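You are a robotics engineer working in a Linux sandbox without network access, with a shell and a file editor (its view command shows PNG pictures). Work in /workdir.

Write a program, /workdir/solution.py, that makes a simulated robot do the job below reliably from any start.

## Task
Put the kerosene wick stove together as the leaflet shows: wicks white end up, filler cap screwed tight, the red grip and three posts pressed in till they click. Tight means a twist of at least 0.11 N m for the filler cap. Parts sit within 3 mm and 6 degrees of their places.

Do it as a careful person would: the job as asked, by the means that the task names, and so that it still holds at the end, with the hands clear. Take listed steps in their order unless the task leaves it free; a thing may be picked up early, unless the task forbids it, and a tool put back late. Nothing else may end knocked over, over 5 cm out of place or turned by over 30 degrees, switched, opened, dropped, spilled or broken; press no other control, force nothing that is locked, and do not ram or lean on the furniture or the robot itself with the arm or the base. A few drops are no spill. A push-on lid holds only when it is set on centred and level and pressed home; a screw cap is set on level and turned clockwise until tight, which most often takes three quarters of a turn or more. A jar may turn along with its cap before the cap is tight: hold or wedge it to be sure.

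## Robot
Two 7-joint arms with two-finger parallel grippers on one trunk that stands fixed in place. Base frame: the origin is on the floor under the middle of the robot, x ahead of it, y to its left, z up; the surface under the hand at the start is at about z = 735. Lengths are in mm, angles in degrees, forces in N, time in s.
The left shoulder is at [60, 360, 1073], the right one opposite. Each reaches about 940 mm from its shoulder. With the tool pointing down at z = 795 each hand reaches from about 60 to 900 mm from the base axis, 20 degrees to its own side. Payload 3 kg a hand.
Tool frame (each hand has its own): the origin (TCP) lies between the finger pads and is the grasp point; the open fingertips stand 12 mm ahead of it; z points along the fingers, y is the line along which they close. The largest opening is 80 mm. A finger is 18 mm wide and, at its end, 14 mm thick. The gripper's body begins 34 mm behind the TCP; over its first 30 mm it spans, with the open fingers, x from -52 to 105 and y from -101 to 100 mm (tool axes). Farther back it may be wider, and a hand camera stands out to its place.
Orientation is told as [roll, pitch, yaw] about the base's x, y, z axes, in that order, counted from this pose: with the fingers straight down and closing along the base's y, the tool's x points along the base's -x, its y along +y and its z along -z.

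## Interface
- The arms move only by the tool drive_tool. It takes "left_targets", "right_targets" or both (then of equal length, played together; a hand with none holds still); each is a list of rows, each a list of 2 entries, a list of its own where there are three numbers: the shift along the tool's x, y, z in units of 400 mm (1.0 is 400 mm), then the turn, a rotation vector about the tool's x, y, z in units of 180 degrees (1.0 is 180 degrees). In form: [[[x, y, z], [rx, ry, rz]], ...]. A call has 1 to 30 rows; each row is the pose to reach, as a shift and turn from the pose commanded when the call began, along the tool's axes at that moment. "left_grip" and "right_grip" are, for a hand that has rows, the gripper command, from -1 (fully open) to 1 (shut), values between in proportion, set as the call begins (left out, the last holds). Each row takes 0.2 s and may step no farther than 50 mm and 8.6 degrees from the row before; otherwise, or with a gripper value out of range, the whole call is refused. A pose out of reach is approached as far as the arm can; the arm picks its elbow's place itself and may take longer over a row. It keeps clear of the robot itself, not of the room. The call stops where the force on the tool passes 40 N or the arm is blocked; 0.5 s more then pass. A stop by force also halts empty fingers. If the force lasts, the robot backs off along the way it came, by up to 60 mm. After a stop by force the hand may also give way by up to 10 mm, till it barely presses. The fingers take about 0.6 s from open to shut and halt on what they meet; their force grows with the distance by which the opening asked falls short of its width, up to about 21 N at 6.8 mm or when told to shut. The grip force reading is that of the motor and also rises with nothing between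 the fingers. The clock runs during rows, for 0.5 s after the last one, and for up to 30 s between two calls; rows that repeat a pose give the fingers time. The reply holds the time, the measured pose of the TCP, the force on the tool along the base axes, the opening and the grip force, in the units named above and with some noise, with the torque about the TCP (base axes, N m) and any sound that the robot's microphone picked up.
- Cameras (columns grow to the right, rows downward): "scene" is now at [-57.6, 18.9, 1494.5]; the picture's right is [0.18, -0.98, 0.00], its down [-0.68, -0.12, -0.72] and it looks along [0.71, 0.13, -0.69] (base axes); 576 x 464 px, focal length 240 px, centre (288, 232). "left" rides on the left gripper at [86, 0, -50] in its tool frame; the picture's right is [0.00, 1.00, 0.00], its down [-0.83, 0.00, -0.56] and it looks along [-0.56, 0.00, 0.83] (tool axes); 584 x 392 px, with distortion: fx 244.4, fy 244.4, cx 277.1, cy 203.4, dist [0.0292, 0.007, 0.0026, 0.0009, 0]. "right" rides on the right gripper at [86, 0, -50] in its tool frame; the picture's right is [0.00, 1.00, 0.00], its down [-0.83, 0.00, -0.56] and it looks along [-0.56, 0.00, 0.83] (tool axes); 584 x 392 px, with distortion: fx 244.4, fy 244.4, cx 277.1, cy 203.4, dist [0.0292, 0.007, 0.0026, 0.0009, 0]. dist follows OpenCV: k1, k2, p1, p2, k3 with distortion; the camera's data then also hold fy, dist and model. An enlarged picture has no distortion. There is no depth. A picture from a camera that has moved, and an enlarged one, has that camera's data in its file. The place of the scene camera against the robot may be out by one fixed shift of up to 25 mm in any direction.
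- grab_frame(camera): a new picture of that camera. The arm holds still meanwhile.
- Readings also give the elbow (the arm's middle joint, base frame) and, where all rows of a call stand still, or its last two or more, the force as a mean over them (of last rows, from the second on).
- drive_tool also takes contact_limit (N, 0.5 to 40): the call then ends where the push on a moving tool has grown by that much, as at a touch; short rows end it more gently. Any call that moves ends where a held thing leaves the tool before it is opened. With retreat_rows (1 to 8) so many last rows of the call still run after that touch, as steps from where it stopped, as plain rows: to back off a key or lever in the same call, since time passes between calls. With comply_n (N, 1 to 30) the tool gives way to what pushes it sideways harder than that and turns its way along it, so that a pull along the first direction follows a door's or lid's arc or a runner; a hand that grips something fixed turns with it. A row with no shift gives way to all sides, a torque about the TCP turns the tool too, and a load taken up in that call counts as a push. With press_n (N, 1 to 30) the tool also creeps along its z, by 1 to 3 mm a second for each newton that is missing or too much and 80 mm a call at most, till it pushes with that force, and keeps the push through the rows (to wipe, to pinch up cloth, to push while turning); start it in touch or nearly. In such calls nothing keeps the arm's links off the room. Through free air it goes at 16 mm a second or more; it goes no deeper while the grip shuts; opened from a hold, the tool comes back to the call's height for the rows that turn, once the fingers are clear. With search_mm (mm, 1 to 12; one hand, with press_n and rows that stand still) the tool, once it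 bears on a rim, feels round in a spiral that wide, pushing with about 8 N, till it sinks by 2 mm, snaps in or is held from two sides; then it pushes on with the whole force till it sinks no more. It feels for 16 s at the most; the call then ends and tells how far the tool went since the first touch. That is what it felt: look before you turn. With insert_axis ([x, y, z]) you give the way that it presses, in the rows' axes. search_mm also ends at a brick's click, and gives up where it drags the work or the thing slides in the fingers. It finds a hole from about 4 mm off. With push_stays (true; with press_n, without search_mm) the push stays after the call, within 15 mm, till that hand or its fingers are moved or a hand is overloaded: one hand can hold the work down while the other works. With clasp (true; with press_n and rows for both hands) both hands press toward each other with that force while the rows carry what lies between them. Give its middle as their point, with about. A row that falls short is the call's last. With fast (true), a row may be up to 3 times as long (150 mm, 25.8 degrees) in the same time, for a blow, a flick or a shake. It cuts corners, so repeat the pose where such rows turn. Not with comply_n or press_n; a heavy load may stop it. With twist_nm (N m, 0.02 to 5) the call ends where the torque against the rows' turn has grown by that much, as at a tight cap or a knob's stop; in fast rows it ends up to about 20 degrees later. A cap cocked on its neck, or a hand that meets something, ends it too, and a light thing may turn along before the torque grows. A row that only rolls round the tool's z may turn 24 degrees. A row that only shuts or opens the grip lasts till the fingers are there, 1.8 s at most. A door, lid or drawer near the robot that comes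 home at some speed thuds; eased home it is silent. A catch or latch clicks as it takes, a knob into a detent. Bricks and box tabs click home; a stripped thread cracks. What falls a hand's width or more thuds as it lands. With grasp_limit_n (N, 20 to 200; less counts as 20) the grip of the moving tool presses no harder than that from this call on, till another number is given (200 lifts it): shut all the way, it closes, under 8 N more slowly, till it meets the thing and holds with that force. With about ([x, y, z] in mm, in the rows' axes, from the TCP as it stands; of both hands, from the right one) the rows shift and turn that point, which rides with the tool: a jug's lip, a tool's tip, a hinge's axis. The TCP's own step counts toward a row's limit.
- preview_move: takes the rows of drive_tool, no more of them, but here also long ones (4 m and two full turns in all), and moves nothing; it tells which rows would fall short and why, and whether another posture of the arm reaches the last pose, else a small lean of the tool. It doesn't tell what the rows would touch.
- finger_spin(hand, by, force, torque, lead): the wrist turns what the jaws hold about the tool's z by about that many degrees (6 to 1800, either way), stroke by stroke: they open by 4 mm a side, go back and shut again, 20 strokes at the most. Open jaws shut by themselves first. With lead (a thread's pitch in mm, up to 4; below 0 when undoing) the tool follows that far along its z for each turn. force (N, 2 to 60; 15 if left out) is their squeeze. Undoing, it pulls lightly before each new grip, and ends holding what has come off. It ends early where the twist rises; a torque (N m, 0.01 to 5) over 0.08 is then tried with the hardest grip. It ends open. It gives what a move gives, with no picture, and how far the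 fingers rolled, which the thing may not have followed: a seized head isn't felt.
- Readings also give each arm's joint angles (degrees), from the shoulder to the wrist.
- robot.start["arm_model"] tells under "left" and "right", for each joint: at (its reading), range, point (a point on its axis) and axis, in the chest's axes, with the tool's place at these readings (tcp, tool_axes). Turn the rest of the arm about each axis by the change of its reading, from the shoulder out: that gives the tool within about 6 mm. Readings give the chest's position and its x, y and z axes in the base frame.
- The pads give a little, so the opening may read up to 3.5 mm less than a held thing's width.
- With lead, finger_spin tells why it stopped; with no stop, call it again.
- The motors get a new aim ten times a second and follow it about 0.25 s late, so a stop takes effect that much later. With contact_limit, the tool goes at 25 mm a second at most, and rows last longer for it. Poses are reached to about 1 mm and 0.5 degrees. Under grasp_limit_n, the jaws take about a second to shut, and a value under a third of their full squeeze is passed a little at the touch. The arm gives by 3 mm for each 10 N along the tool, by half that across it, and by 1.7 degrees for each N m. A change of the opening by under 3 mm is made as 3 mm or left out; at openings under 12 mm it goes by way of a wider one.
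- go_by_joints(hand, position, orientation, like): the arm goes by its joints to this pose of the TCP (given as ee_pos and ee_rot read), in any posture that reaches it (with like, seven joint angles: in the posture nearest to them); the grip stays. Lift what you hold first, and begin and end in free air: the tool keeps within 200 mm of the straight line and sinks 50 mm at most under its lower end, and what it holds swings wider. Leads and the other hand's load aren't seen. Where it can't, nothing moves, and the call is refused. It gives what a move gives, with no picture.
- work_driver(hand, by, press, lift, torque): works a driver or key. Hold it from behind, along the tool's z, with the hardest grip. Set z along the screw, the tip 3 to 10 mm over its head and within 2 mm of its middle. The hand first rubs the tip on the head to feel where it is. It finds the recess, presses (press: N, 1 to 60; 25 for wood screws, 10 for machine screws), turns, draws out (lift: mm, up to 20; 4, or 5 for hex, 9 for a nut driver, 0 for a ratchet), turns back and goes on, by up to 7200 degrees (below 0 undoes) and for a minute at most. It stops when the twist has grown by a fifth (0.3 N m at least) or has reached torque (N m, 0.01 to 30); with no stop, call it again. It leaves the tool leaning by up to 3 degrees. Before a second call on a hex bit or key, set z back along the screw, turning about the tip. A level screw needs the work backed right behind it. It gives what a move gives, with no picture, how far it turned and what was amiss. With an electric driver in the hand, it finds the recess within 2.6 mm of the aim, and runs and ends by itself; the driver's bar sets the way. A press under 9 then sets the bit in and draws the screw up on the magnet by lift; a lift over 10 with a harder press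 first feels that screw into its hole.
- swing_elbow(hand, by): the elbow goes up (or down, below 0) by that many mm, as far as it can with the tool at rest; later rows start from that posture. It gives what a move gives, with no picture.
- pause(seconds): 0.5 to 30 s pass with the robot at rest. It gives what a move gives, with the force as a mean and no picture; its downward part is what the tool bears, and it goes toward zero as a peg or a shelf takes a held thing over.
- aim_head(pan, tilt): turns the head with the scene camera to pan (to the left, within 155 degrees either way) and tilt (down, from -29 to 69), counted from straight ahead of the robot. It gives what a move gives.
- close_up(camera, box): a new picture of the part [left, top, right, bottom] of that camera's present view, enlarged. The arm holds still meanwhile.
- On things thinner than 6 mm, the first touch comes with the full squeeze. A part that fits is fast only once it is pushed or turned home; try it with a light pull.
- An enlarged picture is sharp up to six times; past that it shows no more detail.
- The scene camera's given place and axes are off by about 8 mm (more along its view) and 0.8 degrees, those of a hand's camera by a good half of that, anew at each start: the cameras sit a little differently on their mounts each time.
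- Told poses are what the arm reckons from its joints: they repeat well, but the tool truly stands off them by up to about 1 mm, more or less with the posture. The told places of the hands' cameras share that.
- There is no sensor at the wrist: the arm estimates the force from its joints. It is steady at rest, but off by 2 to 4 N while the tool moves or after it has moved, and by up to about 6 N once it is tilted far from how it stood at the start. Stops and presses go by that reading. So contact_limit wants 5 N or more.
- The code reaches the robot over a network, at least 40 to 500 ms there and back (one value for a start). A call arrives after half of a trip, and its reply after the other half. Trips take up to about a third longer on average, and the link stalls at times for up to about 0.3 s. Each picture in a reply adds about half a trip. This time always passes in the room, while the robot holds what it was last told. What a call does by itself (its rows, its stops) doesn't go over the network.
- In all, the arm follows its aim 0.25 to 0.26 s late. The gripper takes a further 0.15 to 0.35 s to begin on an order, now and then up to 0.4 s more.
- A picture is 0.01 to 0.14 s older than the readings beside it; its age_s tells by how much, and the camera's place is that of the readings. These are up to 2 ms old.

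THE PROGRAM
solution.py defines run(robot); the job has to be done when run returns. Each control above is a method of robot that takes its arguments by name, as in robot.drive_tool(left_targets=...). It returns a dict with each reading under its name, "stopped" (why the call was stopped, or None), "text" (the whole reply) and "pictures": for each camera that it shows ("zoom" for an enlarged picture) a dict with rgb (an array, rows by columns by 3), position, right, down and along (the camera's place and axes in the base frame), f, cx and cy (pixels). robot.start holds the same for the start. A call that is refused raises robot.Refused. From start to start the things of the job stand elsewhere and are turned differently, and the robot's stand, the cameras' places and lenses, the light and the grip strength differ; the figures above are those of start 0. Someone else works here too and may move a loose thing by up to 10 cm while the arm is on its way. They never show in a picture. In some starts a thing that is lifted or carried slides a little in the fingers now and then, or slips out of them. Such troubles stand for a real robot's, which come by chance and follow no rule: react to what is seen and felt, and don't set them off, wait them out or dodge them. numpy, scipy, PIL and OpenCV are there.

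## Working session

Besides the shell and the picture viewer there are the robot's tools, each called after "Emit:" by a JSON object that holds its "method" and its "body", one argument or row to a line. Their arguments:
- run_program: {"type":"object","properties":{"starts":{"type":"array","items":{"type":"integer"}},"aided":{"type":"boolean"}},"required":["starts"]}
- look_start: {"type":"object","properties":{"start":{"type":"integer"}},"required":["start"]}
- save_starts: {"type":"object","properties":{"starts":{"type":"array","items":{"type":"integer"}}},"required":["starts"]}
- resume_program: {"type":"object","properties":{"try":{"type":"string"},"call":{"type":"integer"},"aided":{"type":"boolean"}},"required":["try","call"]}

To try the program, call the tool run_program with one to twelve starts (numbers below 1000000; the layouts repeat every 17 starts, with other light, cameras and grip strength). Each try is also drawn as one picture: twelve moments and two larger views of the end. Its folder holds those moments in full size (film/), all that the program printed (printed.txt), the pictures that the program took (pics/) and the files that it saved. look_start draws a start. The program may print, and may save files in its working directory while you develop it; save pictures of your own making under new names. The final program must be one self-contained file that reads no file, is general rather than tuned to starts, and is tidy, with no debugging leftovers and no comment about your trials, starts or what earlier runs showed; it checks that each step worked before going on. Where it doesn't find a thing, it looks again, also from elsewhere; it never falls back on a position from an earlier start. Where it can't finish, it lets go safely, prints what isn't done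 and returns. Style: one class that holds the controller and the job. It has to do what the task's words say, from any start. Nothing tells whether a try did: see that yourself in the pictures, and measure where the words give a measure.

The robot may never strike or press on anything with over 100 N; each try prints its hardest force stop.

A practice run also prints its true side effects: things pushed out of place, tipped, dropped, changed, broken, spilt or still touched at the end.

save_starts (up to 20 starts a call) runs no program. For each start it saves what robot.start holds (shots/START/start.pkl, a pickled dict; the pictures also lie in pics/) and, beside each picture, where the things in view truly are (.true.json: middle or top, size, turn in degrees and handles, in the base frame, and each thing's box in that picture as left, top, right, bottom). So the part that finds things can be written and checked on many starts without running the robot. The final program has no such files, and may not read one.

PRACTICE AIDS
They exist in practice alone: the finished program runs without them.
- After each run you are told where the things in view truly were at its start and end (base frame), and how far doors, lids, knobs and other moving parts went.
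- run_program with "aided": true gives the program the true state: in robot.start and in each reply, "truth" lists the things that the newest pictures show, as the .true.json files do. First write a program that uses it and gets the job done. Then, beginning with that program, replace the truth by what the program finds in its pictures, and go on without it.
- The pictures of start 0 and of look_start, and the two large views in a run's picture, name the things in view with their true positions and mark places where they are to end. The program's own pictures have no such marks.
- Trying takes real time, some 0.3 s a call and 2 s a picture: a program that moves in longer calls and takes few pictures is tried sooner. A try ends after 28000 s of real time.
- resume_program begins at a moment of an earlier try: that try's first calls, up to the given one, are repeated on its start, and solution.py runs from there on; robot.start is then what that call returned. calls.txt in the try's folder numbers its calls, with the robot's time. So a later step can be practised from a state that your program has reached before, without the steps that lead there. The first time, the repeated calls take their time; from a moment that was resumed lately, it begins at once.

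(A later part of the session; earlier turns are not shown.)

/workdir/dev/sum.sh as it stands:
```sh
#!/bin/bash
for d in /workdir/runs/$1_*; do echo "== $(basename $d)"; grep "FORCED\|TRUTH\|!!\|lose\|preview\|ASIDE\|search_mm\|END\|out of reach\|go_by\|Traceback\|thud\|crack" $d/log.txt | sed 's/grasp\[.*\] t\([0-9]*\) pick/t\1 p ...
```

Emit:
{"method": "run_program", "body": {
  "starts": [7,2,8,12,5,9],
  "aided": true
}}

```text
start 7: the program ran to its end; ended at 976 s after 298 calls; force stops 1, the hardest at 40 N; side effects: ws tank on the floor; picture: runs/029_start7/film.png
truly, at the start (base frame, mm): wick tube middle [599.0, 27.0, 741.0], turned -95.0 degrees; wick tube middle [739.0, -33.0, 770.0], turned 98.0 degrees; wick tube middle [744.0, 0.0, 770.0], turned -116.0 degrees; wick tube middle [599.0, -89.0, 741.0], turned 91.0 degrees; wick tube middle [712.0, -198.0, 770.0], turned 81.0 degrees; wick tube middle [618.0, -213.0, 758.0], turned -58.0 degrees; narrow pierced sleeve middle [807.0, 380.0, 789.0], turned -90.0 degrees; wide pierced sleeve middle [839.0, -219.0, 792.0], turned 117.0 degrees; burner drum middle [842.0, -25.0, 801.0], turned -90.0 degrees; flame spreader middle [701.0, 396.0, 760.0], turned 67.0 degrees; pan support middle [784.0, 556.0, 757.0], turned -99.0 degrees; filler cap middle [664.0, 218.0, 756.0], turned -134.0 degrees; wick raiser grip middle [657.0, 272.0, 757.0], turned -99.0 degrees; stove post middle [727.0, -75.0, 814.0], turned -90.0 degrees; stove post middle [727.0, -120.0, 814.0], turned -90.0 degrees; stove post middle [727.0, -165.0, 814.0], turned -90.0 degrees
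truly, at the end (base frame, mm): wick tube middle [599.0, 27.0, 741.0], turned -95.0 degrees; wick tube middle [739.0, -33.0, 770.0], turned 98.0 degrees; wick tube middle [744.0, 0.0, 770.0], turned -116.0 degrees; wick tube middle [599.0, -89.0, 741.0], turned 91.0 degrees; wick tube middle [712.0, -198.0, 770.0], turned 81.0 degrees; wick tube middle [618.0, -213.0, 758.0], turned -58.0 degrees; narrow pierced sleeve middle [757.0, 649.0, 769.0], turned 164.0 degrees; wide pierced sleeve middle [839.0, -219.0, 792.0], turned 117.0 degrees; burner drum middle [840.0, -33.0, 801.0], turned -87.0 degrees; flame spreader middle [691.0, 415.0, 760.0], turned 72.0 degrees; pan support middle [781.0, 625.0, 757.0], turned -140.0 degrees; filler cap middle [522.0, 384.0, 60.0], turned 164.0 degrees; wick raiser grip middle [449.0, 253.0, 64.0], turned 178.0 degrees; stove post middle [727.0, -75.0, 814.0], turned -90.0 degrees; stove post middle [727.0, -120.0, 814.0], turned -90.0 degrees; stove post middle [727.0, -165.0, 814.0], turned -90.0 degrees
Stopped: the tank can't be found. Not fitted: 1 x filler cap, 6 x wick, 1 x narrow sleeve, 1 x wide sleeve, 1 x drum, 1 x spreader, 3 x post, 1 x pan support.

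start 2: the program ran to its end; ended at 909 s after 412 calls; force stops 0; side effects: none; picture: runs/029_start2/film.png
truly, at the start (base frame, mm): wick tube middle [632.0, -164.0, 770.0], turned -94.0 degrees; wick tube middle [562.0, -45.0, 758.0], turned 123.0 degrees; wick tube middle [638.0, -39.0, 770.0], turned 155.0 degrees; wick tube middle [565.0, -110.0, 758.0], turned -73.0 degrees; wick tube middle [649.0, -206.0, 770.0], turned -147.0 degrees; wick tube middle [550.0, -7.0, 741.0], turned -87.0 degrees; narrow pierced sleeve middle [728.0, 272.0, 789.0], turned 21.0 degrees; wide pierced sleeve middle [811.0, -258.0, 792.0], turned 2.0 degrees; burner drum middle [792.0, -125.0, 801.0], turned -90.0 degrees; flame spreader middle [638.0, 290.0, 760.0], turned -23.0 degrees; pan support middle [751.0, 453.0, 757.0], turned -107.0 degrees; filler cap middle [628.0, 138.0, 756.0], turned 149.0 degrees; wick raiser grip middle [550.0, 207.0, 747.0], turned -115.0 degrees; stove post middle [677.0, -175.0, 814.0], turned -90.0 degrees; stove post middle [677.0, -220.0, 814.0], turned -90.0 degrees; stove post middle [677.0, -265.0, 814.0], turned -90.0 degrees
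truly, at the end (base frame, mm): wick tube middle [707.0, 114.0, 820.0], turned -75.0 degrees; wick tube middle [653.0, 82.0, 820.0], turned 137.0 degrees; wick tube middle [671.0, 51.0, 820.0], turned 160.0 degrees; wick tube middle [724.0, 82.0, 820.0], turned -53.0 degrees; wick tube middle [707.0, 52.0, 820.0], turned -127.0 degrees; wick tube middle [671.0, 114.0, 820.0], turned 55.0 degrees; narrow pierced sleeve middle [689.0, 83.0, 839.0], turned 5.0 degrees; wide pierced sleeve middle [688.0, 83.0, 842.0], turned 32.0 degrees; burner drum middle [690.0, 82.0, 851.0], turned -81.0 degrees; flame spreader middle [690.0, 83.0, 886.0], turned -36.0 degrees; pan support middle [691.0, 83.0, 929.0], turned -90.0 degrees; filler cap middle [602.0, 83.0, 807.0], turned 154.0 degrees; wick raiser grip middle [732.0, 7.0, 811.0], turned -160.0 degrees; stove post middle [647.0, 10.0, 864.0], turned -73.0 degrees; stove post middle [647.0, 156.0, 864.0], turned -60.0 degrees; stove post middle [773.0, 82.0, 864.0], turned -53.0 degrees
The stove is put together.

start 8: the program ran to its end; ended at 978 s after 401 calls; force stops 0; side effects: none; picture: runs/029_start8/film.png
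truly, at the start (base frame, mm): wick tube middle [730.0, -133.0, 770.0], turned -177.0 degrees; wick tube middle [735.0, -88.0, 770.0], turned -114.0 degrees; wick tube middle [742.0, -29.0, 770.0], turned 166.0 degrees; wick tube middle [665.0, -39.0, 758.0], turned -51.0 degrees; wick tube middle [678.0, -150.0, 770.0], turned -163.0 degrees; wick tube middle [729.0, -274.0, 770.0], turned 176.0 degrees; narrow pierced sleeve middle [857.0, 330.0, 789.0], turned -90.0 degrees; wide pierced sleeve middle [918.0, -286.0, 792.0], turned 156.0 degrees; burner drum middle [929.0, -131.0, 801.0], turned 0.0 degrees; flame spreader middle [718.0, 285.0, 760.0], turned -76.0 degrees; pan support middle [854.0, 480.0, 757.0], turned -96.0 degrees; filler cap middle [727.0, 180.0, 756.0], turned -90.0 degrees; wick raiser grip middle [699.0, 130.0, 757.0], turned -163.0 degrees; stove post middle [777.0, -125.0, 814.0], turned -90.0 degrees; stove post middle [777.0, -170.0, 814.0], turned -90.0 degrees; stove post middle [777.0, -215.0, 814.0], turned -90.0 degrees
truly, at the end (base frame, mm): wick tube middle [767.0, 181.0, 820.0], turned -113.0 degrees; wick tube middle [772.0, 119.0, 820.0], turned -100.0 degrees; wick tube middle [803.0, 184.0, 820.0], turned 175.0 degrees; wick tube middle [752.0, 148.0, 820.0], turned -34.0 degrees; wick tube middle [808.0, 122.0, 820.0], turned -142.0 degrees; wick tube middle [823.0, 155.0, 820.0], turned 117.0 degrees; narrow pierced sleeve middle [788.0, 151.0, 839.0], turned -108.0 degrees; wide pierced sleeve middle [789.0, 151.0, 842.0], turned -176.0 degrees; burner drum middle [789.0, 151.0, 851.0], turned 19.0 degrees; flame spreader middle [787.0, 152.0, 886.0], turned -76.0 degrees; pan support middle [788.0, 152.0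, 929.0], turned -85.0 degrees; filler cap middle [701.0, 144.0, 807.0], turned -96.0 degrees; wick raiser grip middle [837.0, 80.0, 811.0], turned -133.0 degrees; stove post middle [740.0, 221.0, 864.0], turned -103.0 degrees; stove post middle [871.0, 158.0, 864.0], turned -60.0 degrees; stove post middle [751.0, 75.0, 864.0], turned -68.0 degrees
The stove is put together.

start 12: the program ran to its end; ended at 1069 s after 410 calls; force stops 0; side effects: none; picture: runs/029_start12/film.png
truly, at the start (base frame, mm): wick tube middle [664.0, -41.0, 770.0], turned -139.0 degrees; wick tube middle [549.0, -36.0, 741.0], turned -89.0 degrees; wick tube middle [548.0, 26.0, 741.0], turned -91.0 degrees; wick tube middle [682.0, -14.0, 770.0], turned -2.0 degrees; wick tube middle [739.0, -173.0, 770.0], turned 55.0 degrees; wick tube middle [701.0, -196.0, 770.0], turned -15.0 degrees; narrow pierced sleeve middle [732.0, 412.0, 789.0], turned 23.0 degrees; wide pierced sleeve middle [827.0, -271.0, 789.0], turned 70.0 degrees; burner drum middle [792.0, -25.0, 801.0], turned -90.0 degrees; flame spreader middle [612.0, 365.0, 760.0], turned -162.0 degrees; pan support middle [634.0, 561.0, 757.0], turned -89.0 degrees; filler cap middle [611.0, 231.0, 756.0], turned -179.0 degrees; wick raiser grip middle [560.0, 103.0, 747.0], turned 82.0 degrees; stove post middle [677.0, -75.0, 814.0], turned -90.0 degrees; stove post middle [677.0, -120.0, 814.0], turned -90.0 degrees; stove post middle [677.0, -165.0, 814.0], turned -90.0 degrees
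truly, at the end (base frame, mm): wick tube middle [672.0, 143.0, 820.0], turned -131.0 degrees; wick tube middle [725.0, 175.0, 820.0], turned -56.0 degrees; wick tube middle [690.0, 174.0, 820.0], turned -69.0 degrees; wick tube middle [744.0, 144.0, 820.0], turned -49.0 degrees; narrow pierced sleeve middle [709.0, 144.0, 839.0], turned -1.0 degrees; wide pierced sleeve middle [708.0, 143.0, 842.0], turned 130.0 degrees; burner drum middle [709.0, 143.0, 851.0], turned -78.0 degrees; flame spreader middle [709.0, 143.0, 886.0], turned 174.0 degrees; pan support middle [709.0, 143.0, 929.0], turned -89.0 degrees; filler cap middle [621.0, 142.0, 807.0], turned -162.0 degrees; wick raiser grip middle [753.0, 69.0, 811.0], turned -90.0 degrees; stove post middle [667.0, 70.0, 864.0], turned -76.0 degrees; stove post middle [792.0, 145.0, 864.0], turned -64.0 degrees
The stove is put together.

start 5: the program ran to its end; ended at 1125 s after 424 calls; force stops 0; side effects: none; picture: runs/029_start5/film.png
truly, at the start (base frame, mm): wick tube middle [705.0, -112.0, 770.0], turned -85.0 degrees; wick tube middle [550.0, 23.0, 741.0], turned -93.0 degrees; wick tube middle [680.0, -38.0, 770.0], turned 160.0 degrees; wick tube middle [607.0, 35.0, 770.0], turned -42.0 degrees; wick tube middle [619.0, -298.0, 770.0], turned -116.0 degrees; wick tube middle [731.0, -173.0, 770.0], turned -169.0 degrees; narrow pierced sleeve middle [757.0, 330.0, 789.0], turned -90.0 degrees; wide pierced sleeve middle [776.0, -298.0, 792.0], turned 47.0 degrees; burner drum middle [792.0, -75.0, 801.0], turned -90.0 degrees; flame spreader middle [627.0, 290.0, 760.0], turned -90.0 degrees; pan support middle [700.0, 474.0, 757.0], turned -175.0 degrees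; filler cap middle [631.0, 202.0, 756.0], turned -180.0 degrees; wick raiser grip middle [604.0, 74.0, 757.0], turned 65.0 degrees; stove post middle [677.0, -125.0, 814.0], turned -90.0 degrees; stove post middle [677.0, -170.0, 814.0], turned -90.0 degrees; stove post middle [677.0, -215.0, 814.0], turned -90.0 degrees
truly, at the end (base frame, mm): wick tube middle [695.0, 177.0, 820.0], turned -18.0 degrees; wick tube middle [695.0, 115.0, 820.0], turned -138.0 degrees; wick tube middle [730.0, 115.0, 820.0], turned 174.0 degrees; wick tube middle [731.0, 178.0, 820.0], turned -24.0 degrees; wick tube middle [677.0, 147.0, 820.0], turned -101.0 degrees; wick tube middle [748.0, 146.0, 820.0], turned 178.0 degrees; narrow pierced sleeve middle [714.0, 146.0, 839.0], turned -109.0 degrees; wide pierced sleeve middle [713.0, 146.0, 842.0], turned 90.0 degrees; burner drum middle [713.0, 147.0, 851.0], turned -69.0 degrees; flame spreader middle [713.0, 146.0, 886.0], turned -102.0 degrees; pan support middle [713.0, 145.0, 929.0], turned 149.0 degrees; filler cap middle [626.0, 147.0, 807.0], turned 179.0 degrees; wick raiser grip middle [755.0, 70.0, 811.0], turned -5.0 degrees; stove post middle [670.0, 74.0, 864.0], turned -75.0 degrees; stove post middle [797.0, 145.0, 864.0], turned -60.0 degrees; stove post middle [672.0, 219.0, 864.0], turned -105.0 degrees
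The stove is put together.

start 9: the program ran to its end; ended at 908 s after 400 calls; force stops 0; side effects: none; picture: runs/029_start9/film.png
truly, at the start (base frame, mm): wick tube middle [660.0, -82.0, 770.0], turned -149.0 degrees; wick tube middle [549.0, -51.0, 741.0], turned -89.0 degrees; wick tube middle [694.0, -95.0, 770.0], turned -98.0 degrees; wick tube middle [566.0, -126.0, 758.0], turned -54.0 degrees; wick tube middle [578.0, -274.0, 770.0], turned -87.0 degrees; wick tube middle [585.0, -216.0, 770.0], turned -91.0 degrees; narrow pierced sleeve middle [757.0, 280.0, 789.0], turned -90.0 degrees; wide pierced sleeve middle [784.0, -306.0, 792.0], turned 147.0 degrees; burner drum middle [792.0, -125.0, 801.0], turned -90.0 degrees; flame spreader middle [625.0, 224.0, 760.0], turned 4.0 degrees; pan support middle [683.0, 425.0, 757.0], turned -75.0 degrees; filler cap middle [627.0, 130.0, 756.0], turned -90.0 degrees; wick raiser grip middle [636.0, -2.0, 757.0], turned -42.0 degrees; stove post middle [677.0, -175.0, 814.0], turned -90.0 degrees; stove post middle [677.0, -220.0, 814.0], turned -90.0 degrees; stove post middle [677.0, -265.0, 814.0], turned -90.0 degrees
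truly, at the end (base frame, mm): wick tube middle [709.0, 46.0, 820.0], turned -125.0 degrees; wick tube middle [708.0, 109.0, 820.0], turned -96.0 degrees; wick tube middle [672.0, 109.0, 820.0], turned -15.0 degrees; wick tube middle [725.0, 79.0, 820.0], turned -32.0 degrees; wick tube middle [672.0, 46.0, 820.0], turned -72.0 degrees; narrow pierced sleeve middle [691.0, 78.0, 839.0], turned -110.0 degrees; wide pierced sleeve middle [690.0, 78.0, 842.0], turned 173.0 degrees; burner drum middle [690.0, 77.0, 851.0], turned -72.0 degrees; flame spreader middle [691.0, 79.0, 886.0], turned -8.0 degrees; pan support middle [691.0, 78.0, 929.0], turned -88.0 degrees; filler cap middle [603.0, 75.0, 807.0], turned -96.0 degrees; wick raiser grip middle [736.0, 4.0, 811.0], turned -46.0 degrees; stove post middle [774.0, 80.0, 864.0], turned -63.0 degrees; stove post middle [651.0, 3.0, 864.0], turned -71.0 degrees; stove post middle [646.0, 149.0, 864.0], turned -60.0 degrees
The stove is put together.
```

```bash
cd /workdir; dev/sum.sh 029 150 12 | grep -v "filler cap cost"; grep -h LAST runs/029_start7/log.txt | cut -c1-200; grep -h LAST runs/029_*/log.txt | sed 's/.*LAST//' | awk -F'], ' '{split($2,a,","); print a[1]}' | sort -n | uniq -c; cat tmp/m51.txt
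```

```text
== 029_start12
 231 157 checked #97 right red grip cost28.5 t65 pick[547 105 755|t25@-7 r-102 s556] put[612 289 771|t65@10 r86 s688] ASIDE
 293 158 lose red grip [620.5 289.5 747.0|t0@-158]
 293 158 !! refit ("the red grip isn't where it was expected")
 924 202 lose post [677.7 -75.0 834.4|t0@-121]
 924 202 !! travel ('the post slipped out of the fingers')
 1069 212 END [] real 1924 mem 426
== 029_start2
 207 121 checked #108 left drum cost6.7 t25 pick[785 -62 843|t25@6 r85 s689] put[803 275 843|t25@30 r86 s600] ASIDE
 832 158 lose post [774.2 82.6 797.0|t0@157]
 832 158 !! refit ("the post isn't where it was expected")
 909 163 END [] real 1759 mem 362
== 029_start5
 458 106 lose wick [693.1 116.0 797.0|t0@-23]
 458 106 !! refit ("the wick isn't where it was expected")
 584 130 checked #213 right post cost2.0 t0 pick[677 -124 856|t0@-168 r-34 s573] put[610 -270 856|t0@20 r-34 s469] ASIDE
 711 157 checked #243 left drum cost3.6 t20 pick[779 -12 843|t20@11 r87 s672] put[804 324 843|t20@40 r92 s612] ASIDE
 746 163 checked #256 right wick cost8.1 t20 pick[731 -173 779|t20@147 r90 s665] put[665 -10 779|t20@120 r51 s622] ASIDE
 1124 187 END [] real 2044 mem 347
== 029_start7
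 365 101 !! fasten ("the filler cap isn't fast")
 368 101 lose tank [740.0 151.8 747.0|t0@-71]
 368 101 !! refit ("the tank isn't where it was expected")
 381 102 lose filler cap [652.4 151.2 803.0|t1@-173]
 409 117 lose tank [739.0 164.2 747.0|t0@-48]
 409 117 !! refit ("the tank isn't where it was expected")
 423 118 lose wick [621.3 24.7 740.8|t90@174]
 523 173 lose pan support [782.1 556.1 747.0|t0@-42]
 523 173 lose narrow sleeve [806.6 380.8 747.0|t0@-134]
 663 284 lose spreader [700.8 396.8 747.0|t0@42]
 712 350 lose wick [738.8 -32.7 747.0|t0@170]
== 029_start8
 178 72 checked #82 left red grip cost9.2 t0 pick[699 130 765|t0@104 r79 s600] put[775 345 765|t0@30 r76 s635] ASIDE
 465 83 {'press_n': 8, 'search_mm': 4} [804.5 184.9 831.1] F[-7.2 -4.1 8.6] op11.1 the left tool went since the first touch: [0.6, 1.7, -6.5]
 555 98 checked #218 right wick cost6.7 t10 pick[730 -275 779|t10@3 r-50 s562] put[700 45 779|t10@30 r-47 s643] ASIDE
 873 137 checked #351 right post cost5.7 t10 pick[777 -170 856|t10@23 r-36 s620] put[765 -60 856|t10@30 r-38 s644] ASIDE
 977 144 END [] real 1843 mem 336
== 029_start9
 181 95 checked #89 left red grip cost6.9 t0 pick[635 -2 765|t0@80 r-43 s600] put[595 170 765|t0@-110 r-45 s490] ASIDE
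 655 121 lose drum [791.0 -125.4 747.0|t0@163]
 655 121 !! refit ("the drum isn't where it was expected")
 908 136 END [] real 1728 mem 335
  976  594  LAST ('filler cap', 0) (406.6, [652.0, 174.0, 807.0], 0, {})
  976  594  LAST ('red grip', 0) (406.6, [774.0, 84.0, 811.0], 0, {})
     82 0
[847.  90. 747.]
6s filler cap left [720. 166. 755.] t0@-96 -> [745. 390. 747.] t0@0 cost 3
15s red grip right [654. 134. 747.] t90@166 -> [832.  63. 801.] t0@0 cost 20
16s filler cap left [745. 390. 755.] t0@0 -> [702. 138. 803.] t0@0 cost 1
25s wick left [648. -59. 758.] t0@-107 -> [753. 138. 797.] t0@0 cost 1
35s wick left [665. -78. 758.] t0@-86 -> [771. 169. 797.] t0@0 cost 2
46s wick right [ 681. -288.  770.] t0@45 -> [771. 107. 797.] t0@0 cost 10
57s wick left [ 747. -152.  770.] t0@177 -> [807. 107. 797.] t0@0 cost 10
73s wick left [ 778. -119.  770.] t0@116 -> [807. 169. 797.] t0@0 cost 11
136s wick right [ 635. -130.  741.] t90@-7 -> [699. -10. 753.] t90@60 cost 33
210s wick left [710.  10. 753.] t90@60 -> [779. 310. 753.] t90@-60 cost 37
280s wick left [790. 290. 753.] t90@-60 -> [699. -10. 753.] t90@60 cost 37
518s wick left [710.  10. 753.] t90@60 -> [779. 310. 753.] t90@-60 cost 37
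664s wick left [790. 290. 753.] t90@-60 -> [699. -10. 753.] t90@60 cost 37
737s wick left [710.  10. 753.] t90@60 -> [779. 310. 753.] t90@-60 cost 37
798s wick left [790. 290. 753.] t90@-60 -> [699. -10. 753.] t90@60 cost 37
861s wick left [710.  10. 753.] t90@60 -> [779. 310. 753.] t90@-60 cost 37
917s wick left [790. 290. 753.] t90@-60 -> [699. -10. 753.] t90@60 cost 37
KeyboardInterrupt()
```

```bash
cd /workdir && sed -n '/choose_goal/,$p' runs/029_start7/log.txt | sed 's/  */ /g' | cut -c1-260 | head -75
```

```text
 143 92 choose_goal [738.5 150.3 747. ] rel[-58. -40. 0.]
 156 94 checked #76 left filler cap cost2.3 grasp[ 0. 0. 15.8] t0 pick[664 219 763|t0@-63 r15 s542] put[665 330 763|t0@-30 r18 s528] ASIDE
 160 95 refit #78 filler cap [664.3 218.7 746.9|t0@146] d[ 0.8 0.2 -0.1] a0.0 ev0.58/0.75
 164 95 lower gap 0.3 err[0.4 0.2] F[ 1.8 -1.2 2.1]
 168 95 refit_held #83 filler cap d[-0.2 -0. 0.2] a0.1 rot[ 0. -0.1 -0. ] ev0.64/0.39 op28.0
 170 95 call #84 drive_tool [664.7 329.8 763. ] F[ 0.8 -1.4 1.2] op28.0 stopped in row 7 (left hand): touch
 170 95 lower gap 1.2 err[-0.3 -0.2] F[ 0.8 -1.4 1.2]
 173 95 refit #87 filler cap [664.6 329.9 746.9|t0@154] d[-0.4 -0.1 -0.1] a0.0 ev0.52/0.77
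 173 95 checked #88 left cost2.3 grasp[ 0. 0. 15.2] t0 pick- put[772 191 811|t0@127 r35 s646] 
 177 96 refit #91 tank [859.4 190.4 747.0|t0@-56] d[ 0.2 -0.3 0. ] a0.1 ev0.61/0.56
 181 96 lower gap 0.0 err[-0.2 0.6] F[ 2.5 -0.4 0.6]
 191 96 refit #97 tank [739.6 151.8 747.0|t0@-58] d[ 0.1 1.1 -0. ] a0.3 ev0.61/0.56
 191 97 checked #98 left red grip cost1.9 grasp[ 0. 0. 17.6] t15 pick[657 273 765|t15@-43 r7 s490] put[783 77 819|t15@-38 r27 s645] 
 195 97 refit #100 red grip [657.2 272.8 746.9|t0@158] d[ 0.6 0.1 -0.1] a0.0 ev0.67/0.78
 198 97 lower gap -0.3 err[-0.3 0.3] F[ 2.8 -0.4 1. ]
 206 97 refit_held #105 red grip d[ 0.2 -0. 0. ] a0.3 rot[ 0. -0.2 -0. ] ev0.68/0.44 op22.8
 206 97 refit #105 tank [739.4 151.9 747.0|t0@-60] d[-0.2 0.1 0. ] a0.1 ev0.68/0.52
 209 97 call #106 drive_tool [783.4 77.3 820. ] F[ 1.3 -1.2 2.9] op22.8 stopped in row 8 (left hand): touch
 209 97 lower gap 3.1 err[0.3 0.4] F[ 1.3 -1.2 2.9]
 212 98 refit #109 tank [739.4 151.9 747.0|t0@-64] d[ 0. -0. 0.] a0.1 ev0.68/0.52
 212 98 refit #109 red grip [784.5 76.1 801.0|t0@172] d[ 1. -0.7 0.1] a0.5 ev0.70/0.78
 212 98 checked #110 left cost0.5 grasp[-3.2 0. 34.9] t15 pick- put[781 79 836|t15@-33 r32 s639] 
 214 98 refit #112 tank [739.5 151.9 747.0|t0@-66] d[0.1 0.1 0. ] a0.0 ev0.66/0.54
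 218 99 lower gap 0.2 err[ 0. -0.2] F[ 2.8 -2.4 0.9]
 222 99 call #115 drive_tool {'press_n': 24} [780.8 78.6 835.3] F[-7.2 2.4 23.8] op0.0 heard: snap
 227 99 accept red grip [ 43.5 -75.3 54. ] off[ 1. -0.8 0.1]
 227 99 refit #121 tank [739.7 151.8 747.0|t0@-70] d[ 0.1 -0.1 0. ] a0.0 ev0.66/0.56
 227 99 checked #122 left filler cap cost1.1 grasp[ 0. 0. 15.8] t0 pick[665 330 763|t0@-26 r22 s527] put[653 151 819|t0@110 r35 s542] 
 231 99 refit #124 filler cap [664.7 330.0 746.8|t0@144] d[ 0.1 0.1 -0.1] a0.0 ev0.54/0.77
 234 99 lower gap 0.6 err[-0.2 -0. ] F[ 3.2 -2.1 1. ]
 240 99 refit_held #129 filler cap d[-0.3 0.1 -0.1] a0.3 rot[-0. -0.3 -0. ] ev0.55/0.39 op28.0
 240 100 refit #129 tank [739.6 151.8 747.0|t0@-71] d[-0. -0. 0.] a0.1 ev0.59/0.37
 243 100 lower gap 0.9 err[-0.3 -0.3] F[ 1.9 -0.1 2.4]
 246 100 refit #133 tank [739.6 151.6 747.0|t0@-73] d[-0.1 -0.2 0. ] a0.1 ev0.61/0.56
 246 100 refit #133 filler cap [652.4 151.2 803.0|t1@-173] d[-0.3 0. -0. ] a0.8 ev0.57/0.77
 246 100 checked #134 left cost0.0 grasp[-0. 0. 22.] t0 pick- put[653 151 825|t0@107 r-88 s542] 
 252 100 refit #136 tank [740.0 151.8 747.0|t0@-71] d[ 0.4 0.2 -0. ] a0.2 ev0.67/0.55
 256 101 lower gap 0.4 err[-0.3 0.3] F[ 1.7 -1.1 1. ]
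 308 101 call #138 finger_spin {'by': 720} [651.7 150.9 821.6] F[ 2.6 -1.7 0.1] op44.0 fingers rolled: 720.0 | strokes: 6
 352 101 call #140 finger_spin {'by': 360} [652.2 149.9 820.7] F[ 2.4 -0.1 0.1] op0.0 fingers rolled: 318.0 | strokes: 4 | stopped: the grip shut on nothing
 355 101 call #142 finger_spin {'by': 360} [652.3 150.1 821.4] F[ 2.2 -0.1 0.1] op0.0 fingers rolled: 0.0 | strokes: 0 | stopped: the jaws are shut, and hold nothing
 358 101 call #144 finger_spin {'by': 360} [652.3 150.1 821.4] F[ 2.2 -0.1 0.3] op0.0 fingers rolled: 0.0 | strokes: 0 | stopped: the jaws are shut, and hold nothing
 361 101 call #146 finger_spin {'by': 360} [652.2 150.1 822.5] F[ 2.3 -0.5 0.4] op0.0 fingers rolled: 0.0 | strokes: 0 | stopped: the jaws are shut, and hold nothing
 365 101 !! fasten RuntimeError("the filler cap isn't fast")
 365 101 checked #151 left cost0.0 grasp[-0. 0. 22.] t0 pick- put[653 151 825|t0@109 r-87 s542] 
 368 101 lose tank [740.0 151.8 747.0|t0@-71]
 368 101 !! refit RuntimeError("the tank isn't where it was expected")
 381 102 lose filler cap [652.4 151.2 803.0|t1@-173]
 381 102 recognise #162 views3 near[740. 151.8 762. ] lost['tank', 'filler cap']
 381 116 restore tank [739.0 164.2 747.0|t0@-48] mid[739. 164.2 783.4] b0.55 
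 381 117 restore filler cap [652.7 173.4 796.9|t2@165] mid[652.4 173.5 805.3] b0.45 
 381 117 checked #163 left filler cap cost1.0 grasp[ 0. 0. 15.8] t5 pick[652 174 813|t3@165 r47 s546] put[653 174 819|t5@161 r45 s553] 
 401 117 refit #165 filler cap [653.1 173.7 796.8|t0@150] d[ 0.7 0.3 -0.1] a1.8 ev0.54/0.77
 405 117 lower gap -0.3 err[0.2 0.4] F[ 1.8 -1.6 1.4]
 409 117 refit_held #171 filler cap d[-0.2 -0.1 -0.3] a0.0 rot[ 0. -0. 0.] ev0.41/0.38 op27.2
 409 117 lose tank [739.0 164.2 747.0|t0@-48]
 409 117 !! refit RuntimeError("the tank isn't where it was expected")
 423 118 lose wick [621.3 24.7 740.8|t90@174]
 423 118 recognise #181 views3 near[739. 164.2 762. ] lost['tank', 'wick']
 481 144 recognise #193 views3 near[739. 164.2 762. ] lost['tank', 'wick']
 523 173 lose pan support [782.1 556.1 747.0|t0@-42]
 523 173 lose narrow sleeve [806.6 380.8 747.0|t0@-134]
 523 173 recognise #203 views3 nearNone lost['tank', 'wick', 'pan support', 'narrow sleeve']
 568 221 recognise #212 views3 near[739. 164.2 762. ] lost['tank', 'wick', 'pan support', 'narrow sleeve']
 623 246 recognise #223 views3 near[739. 164.2 762. ] lost['tank', 'wick', 'pan support', 'narrow sleeve']
 663 284 lose spreader [700.8 396.8 747.0|t0@42]
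 663 284 recognise #232 views3 nearNone lost['tank', 'wick', 'pan support', 'narrow sleeve']
 663 349 restore wick [619.7 -201.8 740.3|t5@104] mid[ 619.2 -199.8 763. ] b0.30 HINT
 712 350 lose wick [738.8 -32.7 747.0|t0@170]
 712 350 recognise #242 views3 near[739. 164.2 762. ] lost['tank', 'wick', 'pan support', 'narrow sleeve']
 762 384 lose wick [743.8 0.5 747.0|t0@167]
 762 384 recognise #252 views3 near[739. 164.2 762. ] lost['tank', 'wick', 'pan support', 'narrow sleeve']
 762 426 restore spreader [949.1 352.9 762.4|t48@-0] mid[959. 352.9 771.5] b0.37 
 802 429 recognise #261 views3 nearNone lost['tank', 'wick', 'pan support', 'narrow sleeve']
 802 479 restore wick [743.2 -0.5 747.0|t0@136] mid[743.2 -0.5 769.8] b0.35 HINT
```

View /workdir/runs/029_start7/film.png

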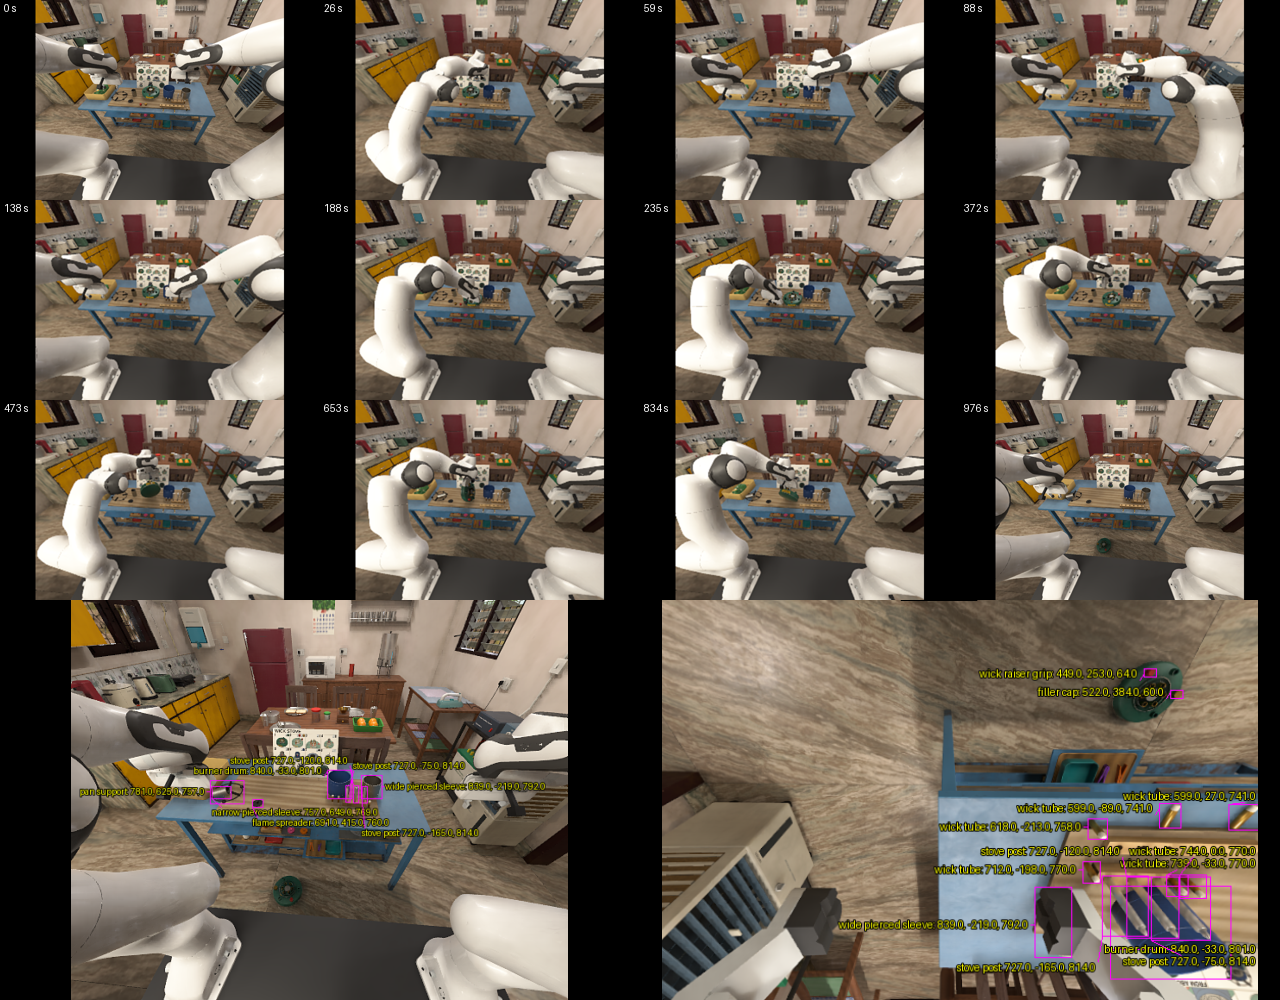

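```bash
cd /workdir && sed -n 136,143p runs/029_start7/calls.txt | cut -c1-400; sed -n '/restore filler cap/,$p' runs/029_start7/log.txt | grep "call #\|lower\|!!" | sed 's/  */ /g' | cut -c1-220 | tail -12
cp solution.py tmp/solution_keep.py
cat > solution.py <<'E'
import numpy as np
def run(robot):
    def show(tag):
        r=robot.grab_frame(camera="scene"); T=r.get('truth',[]); T=T.get('things',[]) if isinstance(T,dict) else T
        r2=robot.grab_frame(camera="left"); T2=r2.get('truth',[]); T2=T2.get('things',[]) if isinstance(T2,dict) else T2
        print(tag,[(x['name'][:6],x['centre'],x['yaw']) for x in T2 if 'cap' in x['name'] or 'grip' in x['name']])
    print(robot.start['left_ee_pos'],robot.start['left_ee_rot'],robot.start['left_joint angles'])
    r=robot.finger_spin(hand='left',by=360,force=20,torque=0.18,lead=1.5)
    print({k:v for k,v in r.items() if k not in('pictures','text','truth') and not k.startswith('right')})
    show('after')
E
```

```text
136 252.2 s close_up
137 255.5 s drive_tool
138 308.1 s finger_spin
139 309.0 s drive_tool
140 352.4 s finger_spin
141 353.2 s drive_tool
142 355.3 s finger_spin
143 356.2 s drive_tool
 361 101 call #146 finger_spin {'by': 360} [652.2 150.1 822.5] F[ 2.3 -0.5 0.4] op0.0 fingers rolled: 0.0 | strokes: 0 | stopped: the jaws are shut, and hold nothing
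 365 101 !! fasten RuntimeError("the filler cap isn't fast")
 368 101 !! refit RuntimeError("the tank isn't where it was expected")
 405 117 lower gap -0.3 err[0.2 0.4] F[ 1.8 -1.6 1.4]
 409 117 !! refit RuntimeError("the tank isn't where it was expected")
 935 592 !! step LookupError("the tank can't be found")
 967 594 call #292 drive_tool [637.3 256.2 951.6] F[ 2.4 -0.8 -9.1] op27.4 stopped in row 5 (left hand): the force on the tool passed its limit at 40 N (the readings are from after the stop); the commanded pose is now th
 967 594 !! travel RuntimeError('stopped in row 5 (left hand): the force on the tool passed its limit at 40 N (the readings are from after the stop); the commanded pose is now the measured one')
 968 594 call #293 drive_tool [636.6 255.9 951.6] F[ 2.9 -1.1 -9.3] op27.4 stopped in row 2 (left hand): touch
 969 594 call #294 drive_tool [636.9 255.9 951.7] F[ 1.6 -1. -9.3] op27.4 stopped in row 2 (left hand): touch
 969 594 lower gap 216.7 err[-0.4 -0.3] F[ 1.6 -1. -9.3]
 970 594 call #295 drive_tool [638. 256.1 951.6] F[ 2.2 -1.1 0.2] op41.4 heard: thud
```

Emit:
{"method": "resume_program", "body": {
  "try": "029_start7",
  "call": 139,
  "aided": true
}}

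```text
start 7: the program ran to its end; ended at 353 s after 3 calls; force stops 0; side effects: none; picture: runs/030_start7/film.png
truly, at the start (base frame, mm): wick tube middle [599.0, 27.0, 741.0], turned -95.0 degrees; wick tube middle [739.0, -33.0, 770.0], turned 98.0 degrees; wick tube middle [744.0, 0.0, 770.0], turned -116.0 degrees; wick tube middle [599.0, -89.0, 741.0], turned 91.0 degrees; wick tube middle [712.0, -198.0, 770.0], turned 81.0 degrees; wick tube middle [618.0, -213.0, 758.0], turned -58.0 degrees; narrow pierced sleeve middle [807.0, 380.0, 789.0], turned -90.0 degrees; wide pierced sleeve middle [839.0, -219.0, 792.0], turned 117.0 degrees; burner drum middle [842.0, -25.0, 801.0], turned -90.0 degrees; flame spreader middle [701.0, 396.0, 760.0], turned 67.0 degrees; pan support middle [784.0, 556.0, 757.0], turned -99.0 degrees; filler cap middle [664.0, 218.0, 756.0], turned -134.0 degrees; wick raiser grip middle [657.0, 272.0, 757.0], turned -99.0 degrees; stove post middle [727.0, -75.0, 814.0], turned -90.0 degrees; stove post middle [727.0, -120.0, 814.0], turned -90.0 degrees; stove post middle [727.0, -165.0, 814.0], turned -90.0 degrees
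truly, at the end (base frame, mm): wick tube middle [599.0, 27.0, 741.0], turned -95.0 degrees; wick tube middle [739.0, -33.0, 770.0], turned 98.0 degrees; wick tube middle [744.0, 0.0, 770.0], turned -116.0 degrees; wick tube middle [599.0, -89.0, 741.0], turned 91.0 degrees; wick tube middle [712.0, -198.0, 770.0], turned 81.0 degrees; wick tube middle [618.0, -213.0, 758.0], turned -58.0 degrees; narrow pierced sleeve middle [807.0, 380.0, 789.0], turned -90.0 degrees; wide pierced sleeve middle [839.0, -219.0, 792.0], turned 117.0 degrees; burner drum middle [842.0, -25.0, 801.0], turned -90.0 degrees; flame spreader middle [701.0, 396.0, 760.0], turned 67.0 degrees; pan support middle [784.0, 556.0, 757.0], turned -99.0 degrees; filler cap middle [652.0, 173.0, 807.0], turned -126.0 degrees; wick raiser grip middle [774.0, 84.0, 811.0], turned -100.0 degrees; stove post middle [727.0, -75.0, 814.0], turned -90.0 degrees; stove post middle [727.0, -120.0, 814.0], turned -90.0 degrees; stove post middle [727.0, -165.0, 814.0], turned -90.0 degrees
[651.8, 151.0, 821.5] [-0.8, -0.5, -152.9] [-8.6, 39.1, 29.6, 107.5, -28.3, 41.8, -115.6]
{'stopped': 'the grip shut on nothing', 'time_s': 352.4, 'left_ee_pos': [652.0, 150.0, 820.5], 'left_ee_rot': [-1.1, 0.6, -92.4], 'left_ft_force': [2.4, -0.1, 0.1], 'left_mean force': [2.46, -0.22, 0.0], 'left_wrist_torque': [0.14, 0.18, 0.04], 'left_opening': 0.0, 'left_finger_force': 23.6, 'left_joint angles': [1.7, 36.5, 18.7, 107.8, -17.7, 39.8, -61.5], 'left_elbow': [310.0, 325.9, 1281.0], 'chest position': [0.0, -0.0, 1073.2], 'chest axes': [[1.0, 0.0, 0.0], [0.0, 1.0, 0.0], [0.0, 0.0, 1.0]], 'head pan, tilt': [4.8, 42.6], 'fingers rolled': 318.0, 'strokes': 4}
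after [('filler', [652.0, 173.0, 807.0], -126.0), ('wick r', [774.0, 84.0, 811.0], -100.0)]
```

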